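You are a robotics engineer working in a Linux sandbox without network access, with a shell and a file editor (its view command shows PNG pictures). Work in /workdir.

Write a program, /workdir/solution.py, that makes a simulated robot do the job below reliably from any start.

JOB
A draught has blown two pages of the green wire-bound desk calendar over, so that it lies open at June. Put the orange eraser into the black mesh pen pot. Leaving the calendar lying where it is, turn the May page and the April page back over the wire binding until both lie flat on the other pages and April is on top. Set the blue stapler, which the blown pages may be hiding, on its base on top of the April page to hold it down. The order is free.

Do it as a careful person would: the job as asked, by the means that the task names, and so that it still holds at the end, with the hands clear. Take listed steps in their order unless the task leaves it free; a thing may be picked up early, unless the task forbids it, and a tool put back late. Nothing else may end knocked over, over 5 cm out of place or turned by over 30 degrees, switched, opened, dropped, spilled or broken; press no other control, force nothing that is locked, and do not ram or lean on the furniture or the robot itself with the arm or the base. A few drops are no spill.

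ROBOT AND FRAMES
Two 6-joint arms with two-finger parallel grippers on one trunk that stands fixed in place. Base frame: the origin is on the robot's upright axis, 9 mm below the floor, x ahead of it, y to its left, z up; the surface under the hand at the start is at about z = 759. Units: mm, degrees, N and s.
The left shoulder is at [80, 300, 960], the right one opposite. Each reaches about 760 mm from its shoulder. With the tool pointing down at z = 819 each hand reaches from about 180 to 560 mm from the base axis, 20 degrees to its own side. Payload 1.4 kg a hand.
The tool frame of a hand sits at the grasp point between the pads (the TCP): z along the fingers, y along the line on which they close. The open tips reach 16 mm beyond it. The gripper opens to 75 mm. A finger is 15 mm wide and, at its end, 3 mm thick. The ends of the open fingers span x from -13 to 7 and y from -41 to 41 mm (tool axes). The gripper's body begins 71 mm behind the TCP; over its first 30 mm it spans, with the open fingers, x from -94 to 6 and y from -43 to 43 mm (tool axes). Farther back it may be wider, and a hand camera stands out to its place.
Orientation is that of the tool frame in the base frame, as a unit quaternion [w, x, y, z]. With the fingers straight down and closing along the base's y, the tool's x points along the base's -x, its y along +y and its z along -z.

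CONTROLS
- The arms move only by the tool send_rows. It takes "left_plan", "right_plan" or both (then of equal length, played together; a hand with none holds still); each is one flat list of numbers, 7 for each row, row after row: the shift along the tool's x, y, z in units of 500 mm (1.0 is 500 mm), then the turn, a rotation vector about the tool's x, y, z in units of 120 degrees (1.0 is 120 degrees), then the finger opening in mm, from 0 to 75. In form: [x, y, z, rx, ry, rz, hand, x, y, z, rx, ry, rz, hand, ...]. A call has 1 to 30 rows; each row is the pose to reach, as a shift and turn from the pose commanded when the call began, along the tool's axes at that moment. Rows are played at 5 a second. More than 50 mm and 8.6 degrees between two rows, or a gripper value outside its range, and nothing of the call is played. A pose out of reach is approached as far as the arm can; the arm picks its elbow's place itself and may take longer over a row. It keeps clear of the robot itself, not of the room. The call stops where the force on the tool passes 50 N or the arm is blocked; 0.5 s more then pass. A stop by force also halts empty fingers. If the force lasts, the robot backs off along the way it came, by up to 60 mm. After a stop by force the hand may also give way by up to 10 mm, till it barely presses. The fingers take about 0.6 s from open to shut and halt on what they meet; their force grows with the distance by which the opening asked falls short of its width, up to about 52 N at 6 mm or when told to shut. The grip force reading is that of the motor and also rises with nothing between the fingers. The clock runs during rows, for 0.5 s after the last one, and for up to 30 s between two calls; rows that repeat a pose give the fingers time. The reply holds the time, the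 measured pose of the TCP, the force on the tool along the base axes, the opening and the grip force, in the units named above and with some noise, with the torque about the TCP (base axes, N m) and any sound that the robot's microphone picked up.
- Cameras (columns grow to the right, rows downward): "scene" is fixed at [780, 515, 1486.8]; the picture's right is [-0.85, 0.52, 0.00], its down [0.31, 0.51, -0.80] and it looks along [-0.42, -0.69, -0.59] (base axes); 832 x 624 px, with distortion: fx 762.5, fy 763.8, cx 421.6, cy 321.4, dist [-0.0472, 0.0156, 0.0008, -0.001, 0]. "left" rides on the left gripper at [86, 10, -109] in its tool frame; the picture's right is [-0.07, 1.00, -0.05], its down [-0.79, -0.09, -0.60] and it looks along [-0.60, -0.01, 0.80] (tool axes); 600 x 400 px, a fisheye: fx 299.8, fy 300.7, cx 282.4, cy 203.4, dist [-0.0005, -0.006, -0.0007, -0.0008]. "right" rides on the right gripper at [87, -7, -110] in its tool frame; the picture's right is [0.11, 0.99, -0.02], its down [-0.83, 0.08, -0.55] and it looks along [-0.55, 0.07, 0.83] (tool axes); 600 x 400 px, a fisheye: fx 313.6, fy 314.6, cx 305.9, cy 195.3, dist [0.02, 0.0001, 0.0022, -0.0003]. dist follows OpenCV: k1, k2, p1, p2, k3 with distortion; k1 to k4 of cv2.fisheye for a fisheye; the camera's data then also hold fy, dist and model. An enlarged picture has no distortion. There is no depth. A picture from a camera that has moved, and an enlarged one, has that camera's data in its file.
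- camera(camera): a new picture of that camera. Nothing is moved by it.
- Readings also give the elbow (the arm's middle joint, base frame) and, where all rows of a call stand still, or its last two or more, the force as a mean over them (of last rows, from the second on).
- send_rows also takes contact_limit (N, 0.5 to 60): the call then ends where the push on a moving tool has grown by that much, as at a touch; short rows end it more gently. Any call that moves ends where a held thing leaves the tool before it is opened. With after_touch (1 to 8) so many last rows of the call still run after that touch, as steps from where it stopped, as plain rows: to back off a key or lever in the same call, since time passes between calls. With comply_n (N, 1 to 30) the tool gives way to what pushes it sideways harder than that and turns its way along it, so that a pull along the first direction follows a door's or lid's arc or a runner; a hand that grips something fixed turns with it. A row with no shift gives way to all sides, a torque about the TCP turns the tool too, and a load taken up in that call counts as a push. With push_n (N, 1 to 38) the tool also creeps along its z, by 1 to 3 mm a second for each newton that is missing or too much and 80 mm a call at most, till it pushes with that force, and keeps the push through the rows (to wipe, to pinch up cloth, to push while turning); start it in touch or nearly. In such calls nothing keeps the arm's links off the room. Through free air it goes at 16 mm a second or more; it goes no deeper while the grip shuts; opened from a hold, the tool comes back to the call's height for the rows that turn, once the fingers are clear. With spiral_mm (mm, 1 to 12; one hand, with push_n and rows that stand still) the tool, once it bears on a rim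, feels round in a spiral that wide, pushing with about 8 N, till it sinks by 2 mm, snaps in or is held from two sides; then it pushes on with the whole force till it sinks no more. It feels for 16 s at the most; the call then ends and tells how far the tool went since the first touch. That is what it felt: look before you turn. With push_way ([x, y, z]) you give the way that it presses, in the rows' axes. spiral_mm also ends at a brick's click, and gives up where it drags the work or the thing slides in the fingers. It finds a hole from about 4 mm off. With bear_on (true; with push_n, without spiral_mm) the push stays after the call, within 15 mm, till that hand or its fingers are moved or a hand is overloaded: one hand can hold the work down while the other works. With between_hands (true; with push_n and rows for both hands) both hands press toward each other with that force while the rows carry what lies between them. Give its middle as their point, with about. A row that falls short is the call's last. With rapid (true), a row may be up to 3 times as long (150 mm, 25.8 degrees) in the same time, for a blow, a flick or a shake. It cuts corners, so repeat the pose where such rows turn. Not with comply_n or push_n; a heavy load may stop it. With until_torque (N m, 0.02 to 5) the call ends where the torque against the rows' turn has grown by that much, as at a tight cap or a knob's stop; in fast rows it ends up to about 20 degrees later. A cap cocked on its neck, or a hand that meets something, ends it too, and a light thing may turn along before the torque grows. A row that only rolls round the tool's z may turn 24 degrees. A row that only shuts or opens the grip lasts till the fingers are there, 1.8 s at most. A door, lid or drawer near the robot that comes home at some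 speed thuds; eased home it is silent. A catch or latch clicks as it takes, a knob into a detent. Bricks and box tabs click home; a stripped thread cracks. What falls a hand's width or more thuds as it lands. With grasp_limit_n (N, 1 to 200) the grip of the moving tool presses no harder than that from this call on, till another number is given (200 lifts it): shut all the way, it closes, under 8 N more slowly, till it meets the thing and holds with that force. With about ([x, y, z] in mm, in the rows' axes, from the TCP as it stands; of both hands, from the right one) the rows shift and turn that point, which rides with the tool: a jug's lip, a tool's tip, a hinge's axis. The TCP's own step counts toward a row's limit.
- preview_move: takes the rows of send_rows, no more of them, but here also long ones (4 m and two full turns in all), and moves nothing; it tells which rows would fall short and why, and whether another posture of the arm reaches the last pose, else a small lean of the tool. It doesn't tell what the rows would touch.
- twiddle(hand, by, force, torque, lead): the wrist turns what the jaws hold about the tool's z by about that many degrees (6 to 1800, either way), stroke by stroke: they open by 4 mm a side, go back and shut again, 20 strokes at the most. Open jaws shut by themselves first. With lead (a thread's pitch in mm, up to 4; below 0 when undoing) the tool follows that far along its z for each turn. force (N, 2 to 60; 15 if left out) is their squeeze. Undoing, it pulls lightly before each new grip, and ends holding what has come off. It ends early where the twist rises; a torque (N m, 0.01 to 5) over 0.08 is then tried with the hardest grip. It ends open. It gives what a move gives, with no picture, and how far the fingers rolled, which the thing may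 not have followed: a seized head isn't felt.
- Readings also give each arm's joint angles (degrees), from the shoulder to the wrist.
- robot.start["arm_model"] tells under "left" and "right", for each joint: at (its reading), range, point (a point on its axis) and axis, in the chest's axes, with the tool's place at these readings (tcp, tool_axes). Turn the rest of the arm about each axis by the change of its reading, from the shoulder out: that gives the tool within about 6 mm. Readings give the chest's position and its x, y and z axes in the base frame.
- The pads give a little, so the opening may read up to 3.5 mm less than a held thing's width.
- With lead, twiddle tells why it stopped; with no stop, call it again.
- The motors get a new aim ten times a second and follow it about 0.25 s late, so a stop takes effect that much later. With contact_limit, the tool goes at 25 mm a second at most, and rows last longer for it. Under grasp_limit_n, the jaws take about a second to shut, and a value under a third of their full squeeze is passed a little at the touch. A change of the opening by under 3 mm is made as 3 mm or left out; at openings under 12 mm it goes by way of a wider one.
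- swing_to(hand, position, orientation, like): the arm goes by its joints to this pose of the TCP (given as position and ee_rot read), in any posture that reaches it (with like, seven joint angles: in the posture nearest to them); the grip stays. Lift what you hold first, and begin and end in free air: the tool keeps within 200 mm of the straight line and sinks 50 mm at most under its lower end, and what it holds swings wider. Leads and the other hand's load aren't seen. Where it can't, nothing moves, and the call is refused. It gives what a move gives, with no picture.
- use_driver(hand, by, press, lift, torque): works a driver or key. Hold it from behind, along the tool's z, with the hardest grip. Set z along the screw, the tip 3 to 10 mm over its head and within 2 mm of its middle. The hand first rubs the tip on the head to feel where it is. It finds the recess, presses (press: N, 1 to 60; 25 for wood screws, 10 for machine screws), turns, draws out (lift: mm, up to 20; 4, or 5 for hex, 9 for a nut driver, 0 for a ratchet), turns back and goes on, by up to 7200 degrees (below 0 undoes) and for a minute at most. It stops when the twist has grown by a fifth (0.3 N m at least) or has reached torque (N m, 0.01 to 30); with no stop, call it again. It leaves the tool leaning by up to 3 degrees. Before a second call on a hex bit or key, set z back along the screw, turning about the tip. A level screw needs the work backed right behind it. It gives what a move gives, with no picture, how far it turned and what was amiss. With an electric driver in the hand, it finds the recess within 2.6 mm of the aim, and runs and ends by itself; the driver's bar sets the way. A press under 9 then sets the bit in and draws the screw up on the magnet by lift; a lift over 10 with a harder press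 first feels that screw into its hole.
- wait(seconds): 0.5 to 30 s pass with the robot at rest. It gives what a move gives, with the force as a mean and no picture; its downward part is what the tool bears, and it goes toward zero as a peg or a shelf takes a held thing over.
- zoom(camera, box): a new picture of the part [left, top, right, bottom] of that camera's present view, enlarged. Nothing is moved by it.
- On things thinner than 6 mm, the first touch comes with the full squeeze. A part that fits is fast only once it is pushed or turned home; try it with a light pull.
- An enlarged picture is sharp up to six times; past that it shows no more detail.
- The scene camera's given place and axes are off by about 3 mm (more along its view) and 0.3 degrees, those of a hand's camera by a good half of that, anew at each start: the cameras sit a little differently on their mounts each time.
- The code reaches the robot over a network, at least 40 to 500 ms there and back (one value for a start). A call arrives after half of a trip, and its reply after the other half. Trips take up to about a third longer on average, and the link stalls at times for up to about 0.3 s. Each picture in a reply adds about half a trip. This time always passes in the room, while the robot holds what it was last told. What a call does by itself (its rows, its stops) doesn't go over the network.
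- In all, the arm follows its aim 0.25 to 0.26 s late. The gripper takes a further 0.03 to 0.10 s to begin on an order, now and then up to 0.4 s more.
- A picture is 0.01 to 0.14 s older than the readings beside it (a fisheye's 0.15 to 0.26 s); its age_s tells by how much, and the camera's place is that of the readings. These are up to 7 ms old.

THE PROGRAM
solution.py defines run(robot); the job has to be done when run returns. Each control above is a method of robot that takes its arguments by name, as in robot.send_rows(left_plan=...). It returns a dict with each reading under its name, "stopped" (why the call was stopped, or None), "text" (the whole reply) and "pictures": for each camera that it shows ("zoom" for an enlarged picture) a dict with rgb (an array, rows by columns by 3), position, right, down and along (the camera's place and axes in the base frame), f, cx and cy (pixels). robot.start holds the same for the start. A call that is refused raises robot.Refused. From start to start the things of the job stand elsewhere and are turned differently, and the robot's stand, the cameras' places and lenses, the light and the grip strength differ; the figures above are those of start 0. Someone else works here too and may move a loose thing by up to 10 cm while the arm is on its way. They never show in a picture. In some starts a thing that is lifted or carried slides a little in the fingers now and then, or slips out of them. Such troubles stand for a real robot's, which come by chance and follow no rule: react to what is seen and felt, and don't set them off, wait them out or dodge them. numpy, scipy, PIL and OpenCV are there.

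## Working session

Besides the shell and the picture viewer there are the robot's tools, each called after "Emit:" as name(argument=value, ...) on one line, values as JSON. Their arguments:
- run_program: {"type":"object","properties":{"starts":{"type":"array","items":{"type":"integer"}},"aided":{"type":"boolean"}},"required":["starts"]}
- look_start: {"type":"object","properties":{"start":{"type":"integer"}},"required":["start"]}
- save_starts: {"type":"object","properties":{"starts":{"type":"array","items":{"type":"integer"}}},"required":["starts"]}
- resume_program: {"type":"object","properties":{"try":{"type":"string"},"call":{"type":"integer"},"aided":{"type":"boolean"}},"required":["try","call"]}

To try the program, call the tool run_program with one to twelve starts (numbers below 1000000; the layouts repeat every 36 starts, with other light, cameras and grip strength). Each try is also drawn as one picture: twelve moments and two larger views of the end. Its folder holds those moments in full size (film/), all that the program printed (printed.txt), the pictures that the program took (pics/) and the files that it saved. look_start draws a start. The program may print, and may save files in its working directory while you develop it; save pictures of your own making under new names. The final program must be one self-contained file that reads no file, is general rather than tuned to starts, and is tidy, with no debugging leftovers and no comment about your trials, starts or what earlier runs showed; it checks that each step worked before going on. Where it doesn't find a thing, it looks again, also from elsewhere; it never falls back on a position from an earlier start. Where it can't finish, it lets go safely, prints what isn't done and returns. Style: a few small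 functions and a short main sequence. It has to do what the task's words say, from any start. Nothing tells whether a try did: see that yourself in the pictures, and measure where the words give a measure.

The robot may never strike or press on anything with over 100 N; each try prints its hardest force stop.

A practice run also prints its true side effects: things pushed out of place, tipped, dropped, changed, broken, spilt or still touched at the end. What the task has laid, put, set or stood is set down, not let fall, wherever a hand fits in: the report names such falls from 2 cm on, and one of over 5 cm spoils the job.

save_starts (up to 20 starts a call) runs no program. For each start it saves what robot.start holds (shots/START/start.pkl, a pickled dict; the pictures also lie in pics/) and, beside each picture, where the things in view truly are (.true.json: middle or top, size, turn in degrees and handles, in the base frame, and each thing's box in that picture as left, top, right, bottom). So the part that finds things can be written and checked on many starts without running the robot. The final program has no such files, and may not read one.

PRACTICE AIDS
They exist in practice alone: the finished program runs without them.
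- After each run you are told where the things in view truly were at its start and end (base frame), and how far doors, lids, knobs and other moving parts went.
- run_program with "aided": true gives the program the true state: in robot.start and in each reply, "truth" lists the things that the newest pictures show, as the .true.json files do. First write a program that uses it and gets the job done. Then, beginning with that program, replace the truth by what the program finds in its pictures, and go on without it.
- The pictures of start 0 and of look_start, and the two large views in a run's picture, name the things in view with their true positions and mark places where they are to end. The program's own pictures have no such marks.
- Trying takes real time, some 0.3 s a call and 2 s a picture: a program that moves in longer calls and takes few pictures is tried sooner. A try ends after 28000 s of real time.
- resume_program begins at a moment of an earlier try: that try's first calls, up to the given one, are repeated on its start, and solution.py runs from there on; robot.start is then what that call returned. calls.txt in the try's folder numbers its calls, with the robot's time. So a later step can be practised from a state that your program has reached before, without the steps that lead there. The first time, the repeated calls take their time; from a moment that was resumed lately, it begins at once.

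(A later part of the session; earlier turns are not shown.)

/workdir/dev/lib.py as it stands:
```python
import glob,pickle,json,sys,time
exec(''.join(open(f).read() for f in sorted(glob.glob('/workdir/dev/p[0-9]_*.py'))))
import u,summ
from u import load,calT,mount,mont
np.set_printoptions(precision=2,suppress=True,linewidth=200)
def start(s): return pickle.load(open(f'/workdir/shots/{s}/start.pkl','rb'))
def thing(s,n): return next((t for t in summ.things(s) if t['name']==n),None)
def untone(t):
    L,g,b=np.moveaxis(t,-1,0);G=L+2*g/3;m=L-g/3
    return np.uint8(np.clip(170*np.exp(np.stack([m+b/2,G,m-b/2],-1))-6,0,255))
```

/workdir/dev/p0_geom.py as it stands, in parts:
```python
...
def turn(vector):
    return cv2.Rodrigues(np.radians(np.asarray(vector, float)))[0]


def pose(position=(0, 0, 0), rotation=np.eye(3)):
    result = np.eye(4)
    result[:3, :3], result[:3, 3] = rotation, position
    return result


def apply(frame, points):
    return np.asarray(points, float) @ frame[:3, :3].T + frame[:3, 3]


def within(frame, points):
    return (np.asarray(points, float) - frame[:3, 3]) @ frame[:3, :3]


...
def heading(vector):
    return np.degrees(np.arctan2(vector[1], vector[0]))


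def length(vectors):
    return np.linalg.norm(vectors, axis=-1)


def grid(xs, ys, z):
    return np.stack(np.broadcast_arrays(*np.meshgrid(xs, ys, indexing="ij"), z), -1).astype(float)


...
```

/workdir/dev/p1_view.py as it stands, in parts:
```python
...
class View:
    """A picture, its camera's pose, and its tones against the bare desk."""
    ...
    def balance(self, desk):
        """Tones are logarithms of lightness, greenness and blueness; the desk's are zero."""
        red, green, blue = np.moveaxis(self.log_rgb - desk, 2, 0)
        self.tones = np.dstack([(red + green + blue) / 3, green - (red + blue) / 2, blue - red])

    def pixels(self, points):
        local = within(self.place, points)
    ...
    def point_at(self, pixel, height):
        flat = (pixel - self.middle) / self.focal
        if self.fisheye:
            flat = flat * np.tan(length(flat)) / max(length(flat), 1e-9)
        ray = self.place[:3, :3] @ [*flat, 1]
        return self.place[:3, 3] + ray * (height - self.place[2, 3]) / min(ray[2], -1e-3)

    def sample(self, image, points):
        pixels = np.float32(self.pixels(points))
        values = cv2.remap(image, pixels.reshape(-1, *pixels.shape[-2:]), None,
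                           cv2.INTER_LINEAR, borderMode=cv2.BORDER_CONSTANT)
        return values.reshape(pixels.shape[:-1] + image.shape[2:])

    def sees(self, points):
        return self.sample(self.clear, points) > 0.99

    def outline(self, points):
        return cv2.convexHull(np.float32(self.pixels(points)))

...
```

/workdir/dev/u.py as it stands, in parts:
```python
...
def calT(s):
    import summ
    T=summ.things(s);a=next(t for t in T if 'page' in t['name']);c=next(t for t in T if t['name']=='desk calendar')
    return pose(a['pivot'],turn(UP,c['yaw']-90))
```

View /workdir/dev/m1.png

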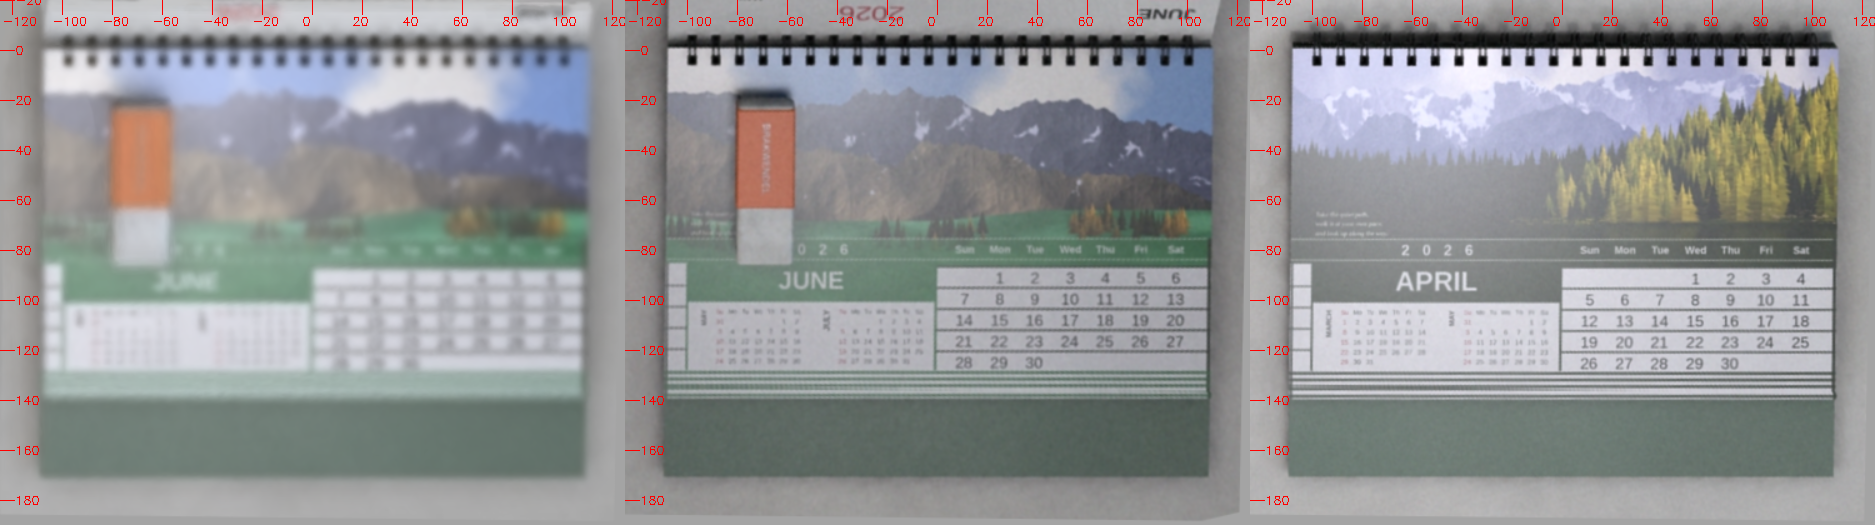

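```bash
cd /workdir/dev; cat > p2_calendar.py <<'E'
# ---------------------------------------------------------------- finding the calendar

HALF_WIDTH, PAGE_LENGTH, STAND_LENGTH = 108.7, 139, 170.5
BINDING_HEIGHT, PAGE_TOP = 6, 3.5  # binding's axis over the desk, top page over that axis

# The print of a month: bands of one tone each, from an upper edge to the foot of the page.
# An edge gives x at evenly spaced places across the page.
PRINTS = {
    "June": [((0.15, -0.05, 0.25), [-1, -1]),
             ((-0.4, -0.08, 0.25), [17, 19, 19, 16, 26, 21, 29, 32]),
             ((-0.35, 0, -0.12), [30, 40, 46, 39, 45, 44, 50, 60]),
             ((-0.5, 0.35, 0.2), [64, 66, 68, 64, 64])],
    "April": [((0.2, -0.07, 0.18), [-1, -1]),
              ((-0.5, 0.1, -0.2), [41, 43, 45, 44, 40, 28, 18, 9]),
              ((-0.65, 0.1, -0.05), [68, 68])],
}


def drawn_calendar(month, points):
    """Tones of the calendar, open at this month, at points of its own frame."""
    x, y = points[..., 0], points[..., 1]
    tones = np.zeros(points.shape, np.float32)
    for tone, edge in PRINTS[month]:
        tones[x > np.interp(y, np.linspace(-HALF_WIDTH, HALF_WIDTH, len(edge)), edge)] = tone
    tones[(x > 101) | (x > 86.5) & ((y > 0) | (y < -101))] = 0.15, 0, 0.03
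    tones[x > 128] = -0.1, 0.07, 0.05
    tones[x > PAGE_LENGTH] = -0.55, 0.12, 0.07
    tones[(x < 7) & (abs(y) < 102) & (abs(y % 9.43 - 4.7) < 2)] = -0.8, 0, 0
    tones[(x < -1) | (x > STAND_LENGTH) | (abs(y) > HALF_WIDTH)] = 0
    return tones


def blurred(image, width):
    return cv2.GaussianBlur(image, (0, 0), width).reshape(image.shape)


def pattern(tones, weight, width):
    """Detail of about this width, freed from shading, glare and local contrast."""
    def mean(image, span):
        return blurred(image * weight, span) / (blurred(weight, span) + 1e-3)

    detail = mean(tones, width) - mean(tones, 4 * width)
    power = mean((detail ** 2).sum(2, keepdims=True), 5 * width)
    return weight * detail / np.sqrt(power + 0.03 ** 2)


def likeness(first, second):
    return float((first * second).sum() / np.sqrt((first ** 2).sum() * (second ** 2).sum() + 1e-9))


def spot_calendar(view, month, height):
    """The most likely pose of the calendar anywhere on the desk, to within a centimetre."""
    points = grid(range(-2, 190, 4), range(-124, 125, 4), PAGE_TOP)
    model = pattern(drawn_calendar(month, points), np.ones_like(points[..., :1], np.float32), 1.5)
    desk = grid(range(-320, 400, 4), range(-420, 420, 4), PAGE_TOP)
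    found = []
    for yaw in range(-40, 41, 4):
        frame = pose([480, 0, height], turn(yaw * Z))
        world = apply(frame, desk)
        seen = pattern(view.sample(view.tones, world), np.float32(view.sees(world))[..., None], 1.5)
        _, score, _, (column, row) = cv2.minMaxLoc(cv2.matchTemplate(seen, model, cv2.TM_CCORR))
        found.append((score, frame @ pose(desk[row, column] - points[0, 0])))
    return max(found, key=lambda entry: entry[0])[1]


def fit_calendar(view, month, guess, may_tilt):
    """Refine a pose of the calendar; also returns how well the picture bears it out (0 to 1)."""
    xs = np.arange(1, 183, 1.5)
    heights = np.interp(xs, [0, PAGE_LENGTH, PAGE_LENGTH + 8], [PAGE_TOP + 1, PAGE_TOP - 1, 0])
    points = grid(xs, np.arange(-120, 121, 1.5), heights[:, None])
    drawn = np.mean([drawn_calendar(month, points + step)
                     for step in box([-0.5, 0, 0.5], [-0.5, 0, 0.5], [0])], 0)

    def varied(change):
        rotation = turn([*change[4:], change[3]] if may_tilt else change[3] * Z)
        return guess @ pose(85 * X + change[:3], rotation) @ pose(-85 * X)

    def misfit(change):
        tones = view.sample(view.tones, apply(varied(change), points))
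        return (pattern(tones, weight, width) - model)[::stride, ::stride].ravel()

    def slopes(change):
        base = misfit(change)
        return np.transpose([(misfit(change + step) - base) / 0.2 for step in 0.2 * np.eye(len(change))])

    for width, stride in ((4, 3), (2, 2), (1, 1)):
        weight = np.float32(view.sees(apply(guess, points)))[..., None]
        model = pattern(drawn, weight, width)
        fit = least_squares(misfit, np.zeros(6 if may_tilt else 4), slopes, loss="soft_l1",
                            f_scale=0.4, x_scale=3, ftol=1e-3, max_nfev=15)
        guess = varied(fit.x)
    return guess, likeness(fit.fun + model.ravel(), model.ravel()) * min(1, weight.mean() / 0.5)


E
cat > t_cal.py <<'E'
from lib import *
cv2.setNumThreads(1)
E=[];t=time.time()
for s in range(int(sys.argv[1]),120,2):
    v=View(start(s)['pictures']['scene']);C=calT(s)
    g=spot_calendar(v,'June',756);F,q=fit_calendar(v,'June',g,False)
    d,r=gap(C,F);E.append([*d,r[2],q])
    if length(d)>18 or q<.6 or abs(r[2])>1.5:print(s,gap(C,g)[0],d,r[2].round(1),round(q,2),v.place[:3,2])
E=np.array(E);print(np.median(E,0),E.std(0),(time.time()-t)/60)
E
export OMP_NUM_THREADS=1 OPENBLAS_NUM_THREADS=1; python3 t_cal.py 0 & python3 t_cal.py 1; wait
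```

```text
1 [ 1.33  3.54 -4.  ] [-4.29 11.38 14.  ] 0.7 0.63 [ 0.07 -0.7  -0.71]
5 [-9.73 -8.15 -6.  ] [11.59  4.12 25.61] -0.4 0.51 [-0.74 -0.34 -0.58]
7 [-6.  3. -3.] [10.74 15.75 21.76] -0.5 0.49 [-0.7  -0.45 -0.55]
11 [-3.81 -4.34 -8.  ] [ 5.36 -2.61 14.99] 0.5 0.6 [-0.61 -0.26 -0.75]
15 [-3.93 -1.21 -4.  ] [ 6.38 -1.36 18.56] 0.3 0.56 [-0.7  -0.06 -0.72]
17 [ 3. -1.  6.] [ 6.31  0.36 15.07] -0.1 0.57 [-0.63 -0.37 -0.68]
19 [ -3.54 -14.45   7.  ] [  1.66 -24.29  18.76] 0.1 0.54 [-0.49  0.7  -0.53]
23 [ 5.51 28.68  2.  ] [11.99 53.62 14.54] -0.1 0.5 [-0.38 -0.9  -0.19]
25 [9.94 0.43 3.  ] [36.64 12.46 31.68] -0.7 0.39 [-0.83 -0.26 -0.5 ]
27 [ 1.14  0.71 -1.  ] [-17.79  20.54  15.82] -0.2 0.48 [ 0.46 -0.84 -0.27]
33 [ 0.53 -9.67 -3.  ] [ 10.72 -12.29  20.72] 1.0 0.56 [-0.58  0.02 -0.81]
37 [ 0.77 -4.44 -4.  ] [ 4.02 15.39 23.27] 0.4 0.55 [-0.33 -0.73 -0.6 ]
39 [ 1.4  -1.19 -2.  ] [ 9.37  9.9  22.83] 0.3 0.55 [-0.56 -0.54 -0.63]
43 [-2.  3. -3.] [10.12  4.3  16.36] -0.3 0.51 [-0.77 -0.18 -0.61]
45 [-2.8  25.59 10.  ] [-10.64  27.77  16.95] 0.1 0.52 [ 0.17 -0.96 -0.24]
49 [ 2.95 -4.94  2.  ] [ 15.75 -11.83  23.34] -0.4 0.47 [-0.76  0.21 -0.61]
53 [3. 3. 6.] [13.84  0.99 23.12] -0.1 0.53 [-0.69  0.13 -0.72]
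55 [ 3.89 -5.91  7.  ] [ 2.55 -4.65  7.72] -0.4 0.6 [-0.27  0.66 -0.7 ]
61 [-6.58  7.29  3.  ] [-4.69 12.46 12.83] 0.1 0.59 [-0.33 -0.63 -0.71]
63 [ 0.58  4.67 -1.  ] [16.69 18.63 26.69] 0.2 0.46 [-0.66 -0.53 -0.53]
69 [ 0.26 -5.68 -3.  ] [ 2.7  -2.6  11.26] 0.4 0.59 [-0.61 -0.14 -0.78]
71 [-7.24  5.63 -9.  ] [ 9.15  0.24 21.96] -0.5 0.53 [-0.7  -0.05 -0.71]
81 [ 5.5  26.73 10.  ] [ 3.29 42.27 21.37] 0.1 0.54 [-0.04 -0.94 -0.33]
85 [-0.32 -8.65  2.  ] [  0.61 -11.05  10.6 ] -0.7 0.57 [-0.41  0.56 -0.72]
87 [ 3.49  7.33 -4.  ] [  4.22  12.18 -14.71] 0.4 0.54 [ 0.21  0.12 -0.97]
89 [ 3. -1.  6.] [ 3.69 -6.47 16.85] -0.4 0.58 [-0.5   0.49 -0.71]
91 [-4.37 -2.48  7.  ] [  1.43   5.32 -10.12] 0.2 0.53 [ 0.19  0.04 -0.98]
93 [ 1. -9. -3.] [-16.97 -21.2    8.78] 0.7 0.43 [ 0.51  0.81 -0.28]
105 [-7. 17. -3.] [-22.17  29.9    8.62] -0.1 0.37 [ 0.49 -0.86 -0.18]
107 [-13.91   1.32  -9.  ] [39.48 16.03 42.47] -0.7 0.4 [-0.84 -0.12 -0.52]
117 [-2.24 29.55 10.  ] [-2.1  34.95 17.91] -0.3 0.49 [-0.27 -0.93 -0.26]
119 [-8.08 -0.63 -8.  ] [ 7.19 -8.56 14.77] -0.3 0.52 [-0.73  0.23 -0.64]
[ 1.45  1.15 11.09 -0.1   0.6 ] [10.14 13.35  9.94  0.4   0.08] 0.7590062340100606
0 [ 1.91 -2.59 -9.  ] [ 9.12 23.03 23.98] -0.1 0.58 [-0.42 -0.68 -0.59]
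6 [8. 1. 8.] [ 9.95  1.4  13.52] -0.3 0.53 [-0.72 -0.19 -0.67]
8 [  8.44 -14.17   7.  ] [  6.16 -12.71   4.31] 0.0 0.59 [-0.33  0.64 -0.69]
10 [14.77 -1.24 10.  ] [ 9.66 -0.59  3.74] -0.3 0.59 [-0.59  0.2  -0.79]
14 [ 9.65 -2.37 -4.  ] [19.28 -4.32 11.95] 0.5 0.48 [-0.83  0.08 -0.55]
18 [9.73 0.49 3.  ] [8.87 1.63 7.55] -0.1 0.55 [-0.7  -0.06 -0.71]
20 [ 0. 11.  4.] [-11.82  16.94  14.8 ] 1.1 0.56 [ 0.36 -0.88 -0.3 ]
26 [-0.18 -3.04  5.  ] [ 3.01  9.28 21.5 ] 0.2 0.58 [-0.43 -0.61 -0.66]
28 [3.07 4.25 0.  ] [18.    3.45 25.31] 0.2 0.49 [-0.79 -0.06 -0.6 ]
40 [ -8.01   5.45 -10.  ] [11.06 -0.18 16.39] -0.2 0.52 [-0.79  0.05 -0.62]
42 [ 8. -7.  8.] [ 16.95 -12.04  22.36] -0.2 0.47 [-0.75  0.29 -0.6 ]
44 [-4.62  7.86  7.  ] [ 6.2  16.45 -1.59] -0.1 0.46 [ 0.5   0.84 -0.23]
46 [-11.78 -17.71  10.  ] [-16.15 -24.89  16.17] -0.2 0.54 [ 0.27  0.89 -0.38]
50 [ 5.38 -6.08 -4.  ] [21.74 -8.42 19.89] -0.3 0.46 [-0.75  0.13 -0.65]
54 [5.74 0.21 3.  ] [ 8.3   0.56 12.13] -0.5 0.58 [-0.63  0.06 -0.77]
56 [4. 7. 4.] [-3.5  42.48 33.  ] -0.6 0.48 [-0.04 -0.92 -0.4 ]
58 [3. 3. 5.] [ 4.84 11.25 -5.42] -0.2 0.54 [ 0.2   0.12 -0.97]
64 [-5.41  1.41  0.  ] [10.84 -2.81 21.2 ] 0.5 0.46 [-0.82  0.06 -0.56]
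66 [11.18 -1.07  8.  ] [13.69 -2.09 14.02] 0.7 0.53 [-0.75  0.11 -0.65]
70 [ 2.59 -7.77 -6.  ] [10.61 11.16 23.65] 0.3 0.56 [-0.49 -0.58 -0.66]
76 [  5.07  -9.68 -10.  ] [  4.34 -15.42   1.69] -0.7 0.58 [-0.19  0.8  -0.57]
78 [-8. 25.  8.] [-19.64  32.3   17.2 ] 0.4 0.37 [ 0.45 -0.81 -0.38]
80 [6.71 2.23 7.  ] [ 7.77 -0.06 10.18] 0.2 0.54 [-0.73 -0.02 -0.68]
82 [-0.52  4.95 10.  ] [ 10.12  11.85 -16.6 ] -0.5 0.53 [ 0.25  0.08 -0.97]
86 [-2.04  2.46 -4.  ] [18.74 -6.76 21.49] 0.5 0.47 [-0.84  0.14 -0.53]
90 [-2.52  3.65  3.  ] [-0.1   3.5   8.76] -0.4 0.6 [-0.62 -0.16 -0.77]
92 [ 0. 19.  4.] [-11.84  25.43  13.97] 1.0 0.54 [ 0.36 -0.88 -0.3 ]
94 [-1.  3.  5.] [ 2.47 12.03 -4.51] -0.2 0.55 [ 0.24  0.19 -0.95]
118 [-10.18  22.46  10.  ] [-19.58  38.35  21.01] -0.4 0.5 [ 0.15 -0.96 -0.23]
[ 1.94 -0.    5.74 -0.19  0.61] [ 8.48 11.62  9.31  0.39  0.07] 0.7645349105199178
```

```bash
cd /workdir/dev; python3 - <<'E'
s=open('p1_view.py').read()
s=s.replace("""        self.tones = np.dstack([(red + green + blue) / 3, green - (red + blue) / 2, blue - red])
""","""        self.tones = np.dstack([(red + green + blue) / 3, green - (red + blue) / 2, blue - red])
        self.colours = np.exp([red, green, blue])
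""")
s=s.replace("""    def outline(self""","""    def beside(self, points, tangents, distance):
        \"\"\"Points that appear this far to one side of a curve.\"\"\"
        across = np.cross(tangents, points - self.place[:3, 3])
        return points + distance * across / length(across)[..., None]

    def outline(self""")
open('p1_view.py','w').write(s)
E
cat > p3_things.py <<'E'
def page_frame(calendar, angle):
    return calendar @ pose(rotation=turn(-angle * Y))


def raised_page_angle(views, calendar):
    """The angle at which the three free edges of a blown page best meet edges in the pictures."""
    corners = np.array([[25, -1, 0], [PAGE_LENGTH - 1, -1, 0], [PAGE_LENGTH - 1, 1, 0], [25, 1, 0]])
    angles = np.arange(100, 185, 0.25)
    corners = np.array([apply(page_frame(calendar, angle), corners * [1, HALF_WIDTH, 1]) for angle in angles])
    points = np.linspace(corners[:, :-1], corners[:, 1:], 60, axis=2)
    tangents = np.diff(corners, axis=1)[:, :, None]
    scores = np.zeros(len(angles))
    for view in views:
        sides = [view.beside(points, tangents, distance) for distance in (-2.5, 2.5)]
        steps = view.sample(view.tones, sides[0]) - view.sample(view.tones, sides[1])
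        steps = np.tanh(steps / 0.15) * (view.sees(sides[0]) & view.sees(sides[1]))[..., None]
        scores += length(steps.reshape(len(angles), 9, 20, 3).mean(2)).mean(1)
    return angles[blurred(scores, 2).argmax()], scores.max() / len(views)


# ---------------------------------------------------------------- finding the loose things

# A thing's frame stands on the middle of its footprint, x along its length.
Thing = namedtuple("Thing", "frame size score")
Shape = namedtuple("Shape", "size coloured")  # the whole size, and the corners of the coloured part

POT_SIZE = np.array([81, 81, 99])
ERASER_SHAPES = [Shape((62, 22, 12), box([-30, 8.5], [-11, 11], [0, 12])),
                 Shape((62, 12, 22), box([-30, 8.5], [-6, 6], [0, 22]))]
STAPLER_ARM = np.vstack([box([-69], [-14, 14], [25, 36]), box([-58], [-17.5, 17.5], [24, 38]),
                         box([-50], [-10, 10], [45]), box([20], [-9, 9], [55.5]),
                         box([52], [-17, 17], [39, 50]), box([68], [-10, 10], [42, 53])])
STAPLER_SHAPES = [Shape((150, 38, 56), STAPLER_ARM)]


def pot_scores(view, places, floor):
    """How well pots at these (x, y, scale) show a thin dark rim above a dark foot."""
    angles = np.linspace(0, 2 * np.pi, 40, endpoint=False)
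    ring = np.c_[np.cos(angles), np.sin(angles), 0 * angles]
    feet = np.c_[places[:, :2], np.full(len(places), floor)][:, None]
    scales = places[:, 2, None, None]
    light = np.where(view.clear > 0, view.tones[..., 0], np.float32(np.nan))
    rim = feet + scales * (ring * (POT_SIZE[0] / 2 - 1) + (POT_SIZE[2] - 2.5) * Z)
    flanks = [view.sample(light, view.beside(rim, np.cross(Z, ring), d)) for d in (-5, 5)]
    ridge = np.minimum(*flanks) - view.sample(light, rim)
    far_side = np.sum((feet - view.place[:3, 3]) * ring, -1, keepdims=True) > -POT_SIZE[0] / 2
    inner, outer = [view.sample(light, feet + ring * (scales * POT_SIZE[0] / 2 + d) + 8 * far_side * Z)
                    for d in (-4, 4)]
    return (2 * np.tanh(np.nan_to_num(ridge) / 0.4).clip(0).mean(1)
            + np.tanh(np.nan_to_num(outer - inner) / 0.5).clip(0).mean(1)) / 3


def find_pot(view, near, floor, reach=160):
    def best(places):
        scores = pot_scores(view, places, floor)
        return places[scores.argmax()], scores.max()

    span = np.arange(-reach, reach + 1, 3)
    place, score = max((best(box(near[0] + span, near[1] + span, [scale]))
                        for scale in (0.92, 0.96, 1, 1.04, 1.08)), key=lambda entry: entry[1])
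    for step in (1, 0.5):
        span = np.arange(-4, 5) * step
        place, score = best(place + box(span, span, span / 100))
    return Thing(pose([*place[:2], floor]), POT_SIZE * place[2], score)


def orange(view):
    red, green, blue = view.colours
    return (red - blue > 0.3 * np.maximum(red, 0.9)) & (abs((red - green) / (red - blue + 1e-6) - 0.62) < 0.22)


def deep_blue(view):
    light, _, blue = np.moveaxis(view.tones, 2, 0)
    return (blue > 0.3) & (blue - light > 0.45) & (view.colours[2] - view.colours[0] > 0.08)


def coverage(outline, pixels):
    """How far each pixel lies inside a convex outline, as a share from 0 to 1."""
    corners = outline[:, 0]
    normals = (np.roll(corners, -1, 0) - corners)[:, ::-1] * [-1, 1]
    normals /= length(normals)[:, None] + 1e-9
    return np.clip((pixels @ normals.T - (normals * corners).sum(1)).min(1) / 2 + 0.5, 0, 1)


def fit_shape(view, blob, shape, floor_at):
    """Lay a shape on the desk so that its coloured part covers a blob; None if the sizes disagree."""
    moments = cv2.moments(blob)
    centre = np.array([moments["m10"], moments["m01"]]) / moments["m00"]
    middle = (shape.coloured.min(0) + shape.coloured.max(0)) / 2
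    floor = floor_at(view.point_at(centre, floor_at(np.zeros(3)) + middle[2] + 5))
    spot = view.point_at(centre, floor + middle[2])

    def frame(x, y, yaw, growth):
        return pose(spot + [x, y, -middle[2]], turn(yaw * Z)) @ pose(-middle * [1, 1, 0])

    def outline(place):
        return view.outline(apply(frame(*place), shape.coloured * (1 + place[3] / 100)))

    def mismatch(place):
        drawn = coverage(outline(place), pixels)
        return abs(drawn - seen).sum() / np.maximum(drawn, seen).sum() + (place[3] / 50) ** 2

    if not (0.4 < moments["m00"] / (cv2.contourArea(outline((0, 0, 45, 0))) + 1) < 2.5 and length(spot[:2]) < 950):
        return None
    span = np.linspace(-0.9, 0.9, 60) * np.ptp(blob, axis=0).max()
    pixels = np.float32(grid(span, span, 0) @ turn(25 * Z))[..., :2] + np.float32(centre)
    pixels = pixels[cv2.remap(view.clear, pixels, None, cv2.INTER_NEAREST) > 0]
    seen = coverage(np.float32(blob), pixels)
    starts = [min(([0, 0, yaw, 0] for yaw in range(0, 360, 15)), key=mismatch)]
    starts.append(np.add(starts[0], [0, 0, 180, 0]))
    fits = [minimize(mismatch, start, method="Nelder-Mead", options={
        "initial_simplex": start + 5 * np.eye(5, 4), "xatol": 0.2, "fatol": 0.002}) for start in starts]
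    fit = min(fits, key=lambda entry: entry.fun)
    return Thing(frame(*fit.x), np.multiply(shape.size, 1 + fit.x[3] / 100), 1 - fit.fun)


def blobs(mask):
    mask = cv2.morphologyEx(np.uint8(mask), cv2.MORPH_CLOSE, np.ones((3, 3)))
    mask = cv2.morphologyEx(mask, cv2.MORPH_OPEN, np.ones((3, 3)))
    contours = cv2.findContours(mask, cv2.RETR_EXTERNAL, cv2.CHAIN_APPROX_SIMPLE)[0]
    rim = np.float32([[0.5, 0], [0, 0.5], [-0.5, 0], [0, -0.5]])
    return [cv2.convexHull((np.float32(contour) + rim).reshape(-1, 2))
            for contour in contours if cv2.contourArea(contour) > 40]


def find_thing(view, colour, shapes, floor_at):
    fits = [fit_shape(view, blob, shape, floor_at)
            for blob in blobs(colour(view) & (view.clear > 0)) for shape in shapes]
    return max((fit for fit in fits if fit and fit.score > 0.6), key=lambda fit: fit.score, default=None)


E
cat > t_th.py <<'E'
from lib import *
import os
cv2.setNumThreads(1)
E=[];t=time.time()
for s in range(int(sys.argv[1]),120,2):
    pic=start(s)['pictures']['scene'];v=View(pic);C=calT(s)
    F,q=fit_calendar(v,'June',C,False);v=View(pic,C@np.linalg.inv(F))
    fl=lambda p:C[2,3]+(3.3 if 0<within(C,p)[0]<171 and abs(within(C,p)[1])<109 else -6)
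    a,sa=raised_page_angle([v],C);p=find_pot(v,apply(C,[30,-200,0]),C[2,3]-6);e=find_thing(v,orange,ERASER_SHAPES,fl)
    tp=thing(s,'pen pot');te=thing(s,'eraser')
    r=[a-thing(s,'may page')['now'],sa,*(p.frame[:2,3]-tp['centre'][:2]),p.size[2]-tp['size'][2],p.score]
    if e: r+=[*(apply(e.frame,[-10.7,0,0])-apply(C,[39.3,-70,0]))[:2],(heading(e.frame[:,0])-te['yaw']+90)%180-90,e.size[1]-te['size'][1],e.score]
    else: r+=[np.nan]*5
    E.append(r);r=np.array(r)
    if not(abs(r[0])<2.5 and length(r[2:4])<8 and length(r[6:8])<4 and abs(r[8])<8 and abs(r[9])<4):print(s,r,v.place[2,2].round(2))
E=np.array(E);print(np.nanmedian(E,0),np.nanstd(E,0),np.nanmin(E,0),(time.time()-t)/60,sep='\n')
E
export OMP_NUM_THREADS=1 OPENBLAS_NUM_THREADS=1; python3 t_th.py 0 & python3 t_th.py 1; wait
```

```text
1 [-2.55  0.96 -0.55  3.15 -2.48  0.81  1.98 -2.37  2.67 -0.8   0.94] -0.71
5 [ 5.75  0.59  3.98  5.89 -2.95  0.96 -2.32 -0.37 -0.3  -1.65  0.82] -0.58
7 [ 3.55  0.72  4.49  6.55 -3.45  0.9   0.33 -0.69 -2.42 -0.76  0.83] -0.55
9 [ 3.45  1.01  1.93  0.96 -0.91  0.76 -1.91 -0.15 -2.66  0.88  0.8 ] -0.79
11 [ 4.45  1.04  1.38  4.08 -1.51  0.81 -2.07 -1.04 -3.62 -1.7   0.83] -0.75
15 [ 4.75  1.    0.38  3.58 -1.98  0.79 -5.47  0.42 -3.32 -0.76  0.76] -0.72
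17 [ 3.4   0.83  2.    4.5  -2.51  0.85 -1.6  -0.95 -3.32 -1.79  0.86] -0.68
19 [-2.75  0.57  3.82  9.88 -2.54  0.81  0.14  6.18  2.31 -1.92  0.91] -0.53
21 [-0.5   1.08  0.5   0.07 -0.96  0.59  4.5  -0.17  1.95  0.39  0.85] -0.95
23 [-0.95  0.74  2.48  1.89 -4.92  0.87  1.37 -5.5  38.13 -1.23  0.8 ] -0.19
25 [ 4.55  0.81  2.43  9.84 -4.99  0.95 -5.08 -0.38 -1.04 -2.24  0.8 ] -0.5
27 [-2.3   0.99  6.15  0.15 -6.47  0.74  5.12 -3.64 12.08 -1.86  0.87] -0.27
33 [ 9.3   1.01 -2.04  3.67 -2.01  0.77 -2.42  2.07  7.95 -1.69  0.83] -0.81
35 [-1.1   1.04  1.43  0.96 -0.93  0.75  4.49 -2.33  0.92 -0.26  0.83] -0.82
37 [-3.55  0.6   1.45  4.15 -3.47  0.94  1.35 -2.78 -2.91 -0.52  0.9 ] -0.6
39 [-3.2   0.57  2.49  4.7  -3.48  0.91  0.71 -1.71 -4.41 -0.75  0.86] -0.63
43 [   4.05    1.01    3.49    5.55   -2.96    0.91    6.92 -407.34   89.84   -9.89    0.78] -0.61
45 [-3.3   0.86  3.93 -1.54  5.03  0.49  3.93 -4.56 13.79 -0.24  0.83] -0.24
49 [ 6.    0.8   5.45  8.65 -3.47  0.87 -2.83  4.75  4.66 -1.26  0.78] -0.61
53 [ 4.4   0.91  3.5   5.5  -3.01  0.8  -3.7   3.04  5.61 -2.1   0.81] -0.72
57 [-0.75  1.14 -1.5   1.57  0.03  0.57  4.43 -0.33  3.    0.45  0.82] -0.95
59 [-0.7   1.1  -0.02 -1.61  0.03  0.9   4.86  0.34 -0.49 -0.25  0.83] -0.55
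63 [ 4.45  0.73  2.15  8.15 -3.99  0.94 -0.78  1.45  4.99 -1.52  0.85] -0.53
67 [ 4.5   0.95  1.24  2.73 -1.55  0.75 -2.9   1.14  7.8  -2.35  0.82] -0.8
69 [ 5.3   1.07 -1.04  1.67 -0.52  0.76 -2.51 -1.05 -3.53 -1.41  0.82] -0.78
71 [ 7.4   0.99  3.93  3.96 -1.92  0.81 -4.37  0.93 -0.7  -0.49  0.77] -0.71
73 [-1.55  1.03 -0.05  1.15 -1.98  0.75  3.91 -2.17  3.81 -1.46  0.92] -0.69
79 [ 3.8   1.07  2.49  2.05 -1.48  0.76 -3.38 -1.05 -3.5  -0.52  0.8 ] -0.79
81 [-2.8   0.78  4.43  1.46  3.05  0.45  3.37 -1.55  7.73  0.95  0.88] -0.33
87 [-47.5    0.7   -1.62 -11.92   0.99   0.52   2.61  -9.68  -1.56  -0.95   0.88] -0.97
91 [-39.5    0.71   0.82  -9.62   0.42   0.59   1.96  -9.43  -0.02  -1.67   0.92] -0.98
93 [ 0.25  1.09 -2.   -6.43  0.03  0.84  3.59 -1.93 -2.33 -0.28  0.84] -0.28
95 [-1.95  1.12  0.48  2.89 -1.45  0.84  5.01 -1.69  0.65  0.14  0.86] -0.72
101 [-0.8   1.07  2.48  1.89 -1.95  0.69  3.85 -2.06  3.47  0.24  0.83] -0.81
105 [-1.2   1.    1.46 -4.33 -3.5   0.65  3.19 -2.15 13.6  -1.45  0.88] -0.18
107 [ 5.9   0.76  5.93  7.46 -4.89  0.88 -1.45  0.73 -2.5  -0.73  0.72] -0.52
109 [-1.05  1.07 -1.05  1.65 -1.98  0.63  2.88 -2.65 10.22 -1.18  0.86] -0.8
117 [-4.55  0.52 11.43 10.96 -1.9   0.48  3.09 -5.05  1.92  0.34  0.88] -0.26
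119 [ 2.2   0.83  1.88  6.08 -2.5   0.82 -2.81  3.48  4.84 -1.77  0.83] -0.64
[-0.97  1.01  1.93  1.66 -1.49  0.75  2.47 -0.51  1.93 -0.79  0.85]
[ 8.51  0.18  2.38  4.02  1.89  0.12  2.93 52.14 12.83  1.4   0.04]
[ -47.5     0.52   -2.62  -11.92   -6.47    0.45   -5.47 -407.34   -4.41   -9.89    0.72]
1.9539044698079426
0 [-2.55  0.58  3.95  3.65 -3.    0.94  0.41 -2.89 -1.97 -1.04  0.9 ] -0.59
6 [ 7.15  0.97  2.5   5.01 -2.52  0.83 -4.08 -0.15 -5.09 -1.54  0.81] -0.67
10 [ 2.95  1.02  3.43  2.96 -1.41  0.76 -1.26  1.66  3.17 -0.32  0.8 ] -0.79
14 [ 4.75  0.96  4.45  5.65 -2.44  0.96 -7.13  2.73  4.22 -1.18  0.74] -0.55
18 [ 5.9   1.02  3.38  4.08 -1.48  0.82 -4.6  -0.03 -5.36 -0.66  0.77] -0.71
20 [-1.6   1.04  1.5   0.01 -3.45  0.6   3.83 -2.11 17.49 -0.95  0.84] -0.3
22 [-0.75  1.03  1.5   1.   -0.03  0.7   4.03 -0.65 -3.02 -1.41  0.82] -0.92
28 [ 4.05  0.9   1.4   5.33 -2.93  0.94 -3.63  0.48 -2.99 -0.28  0.78] -0.6
40 [ 5.05  0.89  3.88  5.58 -1.9   0.87 -2.32  2.14  4.77 -0.55  0.73] -0.62
42 [ 5.4   0.61  3.5   8.51 -4.    0.85 -1.59  5.34  4.94 -1.66  0.84] -0.6
44 [-0.8   1.09  0.9  -0.67 -1.91  0.71  6.4  -6.72 23.51 -2.94  0.62] -0.23
46 [-3.3   1.02  5.93  6.96 -2.9   0.78   nan   nan   nan   nan   nan] -0.38
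50 [ 6.75  1.01  2.95  5.65 -1.95  0.84 -3.04  2.62  6.21 -1.3   0.76] -0.65
54 [ 4.15  1.01  1.88  3.08 -1.48  0.77 -2.71  1.27  6.59 -0.79  0.82] -0.77
56 [-4.1   0.57  8.    3.5  -6.41  0.92  4.32 -4.77  3.09 -1.24  0.92] -0.4
58 [-47.     0.69   1.5  -10.5    0.96   0.62   1.72  -9.42  -2.04  -1.38   0.88] -0.97
64 [ 4.8   0.97  1.9   6.83 -3.42  0.96 -6.17  1.25 -0.84 -0.43  0.72] -0.56
66 [ 3.25  0.93  1.43  5.84 -2.04  0.82 -3.13  2.97  8.25 -2.7   0.82] -0.65
72 [-0.8   1.12  1.95  1.65 -1.02  0.63  3.19 -3.1   3.99 -1.54  0.88] -0.81
78 [-2.6   0.93  4.    3.51 -5.48  0.89  5.1  -3.84  6.61 -1.47  0.85] -0.38
80 [ 5.7   1.02  0.9   4.83 -1.91  0.83 -3.9   0.42 -1.83 -0.11  0.77] -0.68
82 [-42.8    0.91  -0.07 -11.04   0.07   0.52   0.33  -8.63   1.29   0.12   0.83] -0.97
86 [ 3.25  0.82  5.45  5.65 -2.94  0.93 -5.13  3.19  4.63 -1.34  0.73] -0.53
90 [ 5.15  1.02  2.88  3.08 -1.48  0.79 -2.2  -1.32 -3.54 -0.71  0.82] -0.77
92 [-1.6   1.07 -0.5   0.01 -3.45  0.68  3.69 -2.54 12.34 -1.31  0.85] -0.3
96 [ 5.3   1.03 -0.05  2.65 -1.53  0.79 -3.87 -0.11 -4.16 -1.53  0.82] -0.76
100 [-1.2   1.08 -1.1   0.33 -0.95  0.65  5.33 -0.9   0.71  0.29  0.83] -0.96
110 [-0.3   1.17 -0.07 -0.16  0.99  0.61  3.91  0.84 -3.11 -0.62  0.86] -0.93
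112 [-0.7   1.12  1.38  0.08  0.58  0.72  4.56  1.73 -0.61 -0.57  0.81] -0.83
118 [-2.8   1.04  6.43  1.96 -3.39  0.67  6.21 -8.48 15.56 -0.96  0.86] -0.23
[-0.8   1.03  1.48  1.34 -1.04  0.71  1.55  0.33  0.58 -0.99  0.86]
[8.61 0.14 1.92 3.45 1.7  0.15 3.09 2.88 5.43 0.68 0.06]
[-47.     0.57  -2.05 -11.04  -6.41   0.26  -7.13  -9.42  -5.36  -2.94   0.62]
1.9922458410263062
```

```bash
cd /workdir; ls; ls dev runs; cat dev/p0_geom.py dev/p1_view.py
```

```text
dev
pics
runs
shots
solution.py
start0
dev:
base0.py
base1.py
herr.py
jo.py
june.png
june_mean.npy
lg.sh
lib.py
m1.png
mk.py
mont.py
p0_geom.py
p1_view.py
p2_calendar.py
p3_things.py
show.py
summ.py
t_cal.py
t_th.py
u.py

runs:
003_start14
004_start14
005_start3
006_start3
007_start3
008_start3
"""Tidy the desk: eraser into the pen pot, calendar back to April, stapler on top.

Lengths are in mm, angles in degrees, poses are 4x4 matrices in the base frame.
The calendar's frame sits in the middle of its wire binding: x runs across the
lying pages, y along the binding, z up.
"""
from collections import namedtuple
from itertools import product

import cv2
import numpy as np
from scipy.optimize import least_squares, minimize
from scipy.spatial.transform import Rotation

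X, Y, Z = np.eye(3)


# ---------------------------------------------------------------- geometry

def turn(vector):
    return cv2.Rodrigues(np.radians(np.asarray(vector, float)))[0]


def pose(position=(0, 0, 0), rotation=np.eye(3)):
    result = np.eye(4)
    result[:3, :3], result[:3, 3] = rotation, position
    return result


def apply(frame, points):
    return np.asarray(points, float) @ frame[:3, :3].T + frame[:3, 3]


def within(frame, points):
    return (np.asarray(points, float) - frame[:3, 3]) @ frame[:3, :3]


def shifted(frame, shift):
    return pose(frame[:3, 3] + shift, frame[:3, :3])


def gap(start, end):
    """Shift and rotation vector, along the base axes, that lead from start to end."""
    rotation = Rotation.from_matrix(end[:3, :3] @ start[:3, :3].T)
    return end[:3, 3] - start[:3, 3], rotation.as_rotvec(degrees=True)


def heading(vector):
    return np.degrees(np.arctan2(vector[1], vector[0]))


def length(vectors):
    return np.linalg.norm(vectors, axis=-1)


def grid(xs, ys, z):
    return np.stack(np.broadcast_arrays(*np.meshgrid(xs, ys, indexing="ij"), z), -1).astype(float)


def box(xs, ys, zs):
    return np.array(list(product(xs, ys, zs)), float)


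# ---------------------------------------------------------------- pictures

DESK_HEIGHT = 750  # only a first guess for rectifying pictures


class View:
    """A picture, its camera's pose, and its tones against the bare desk."""

    def __init__(self, picture, correction=np.eye(4)):
        axes = np.array([picture[name] for name in ("right", "down", "along")]).T
        self.place = correction @ pose(picture["position"], Rotation.from_matrix(axes).as_matrix())
        self.focal = np.array([picture["f"], picture.get("fy", picture["f"])])
        self.middle = np.array([picture["cx"], picture["cy"]])
        self.lens = np.array(picture.get("dist", np.zeros(5)), float)
        self.fisheye = picture.get("model") == "fisheye"
        rgb = cv2.GaussianBlur(np.float32(picture["rgb"]), (0, 0), 0.7)
        self.clear = np.float32(rgb.max(2) > 3)
        self.log_rgb = np.log(rgb + 6)
        self.balance(self.desk_colour())

    def desk_colour(self):
        points = grid(range(260, 800, 10), range(-450, 400, 10), DESK_HEIGHT)
        colours = self.sample(self.log_rgb, points)[self.sees(points)]
        colours = colours if len(colours) > 50 else self.log_rgb.reshape(-1, 3)
        light = colours.mean(1)
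        return np.median(colours[light > np.percentile(light, 80) - 0.35], 0)

    def balance(self, desk):
        """Tones are logarithms of lightness, greenness and blueness; the desk's are zero."""
        red, green, blue = np.moveaxis(self.log_rgb - desk, 2, 0)
        self.tones = np.dstack([(red + green + blue) / 3, green - (red + blue) / 2, blue - red])
        self.colours = np.exp([red, green, blue])

    def pixels(self, points):
        local = within(self.place, points)
        flat = local[..., :2] / np.maximum(local[..., 2:], 1e-3)
        radius = np.maximum(length(flat)[..., None], 1e-9)
        if self.fisheye:
            angle = np.arctan(radius)
            flat = flat * angle / radius * np.polyval([*self.lens[::-1], 1], angle ** 2)
        else:
            square = np.minimum(radius, 1.5) ** 2
            flat = flat * (1 + self.lens[0] * square + self.lens[1] * square ** 2)
        return np.clip(flat * self.focal + self.middle, -9999, 9999)

    def point_at(self, pixel, height):
        flat = (pixel - self.middle) / self.focal
        if self.fisheye:
            flat = flat * np.tan(length(flat)) / max(length(flat), 1e-9)
        ray = self.place[:3, :3] @ [*flat, 1]
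        return self.place[:3, 3] + ray * (height - self.place[2, 3]) / min(ray[2], -1e-3)

    def sample(self, image, points):
        pixels = np.float32(self.pixels(points))
        values = cv2.remap(image, pixels.reshape(-1, *pixels.shape[-2:]), None,
                           cv2.INTER_LINEAR, borderMode=cv2.BORDER_CONSTANT)
        return values.reshape(pixels.shape[:-1] + image.shape[2:])

    def sees(self, points):
        return self.sample(self.clear, points) > 0.99

    def beside(self, points, tangents, distance):
        """Points that appear this far to one side of a curve."""
        across = np.cross(tangents, points - self.place[:3, 3])
        return points + distance * across / length(across)[..., None]

    def outline(self, points):
        return cv2.convexHull(np.float32(self.pixels(points)))

    def hide(self, points):
        cv2.fillConvexPoly(self.clear, np.int32(self.outline(points)), 0)
```

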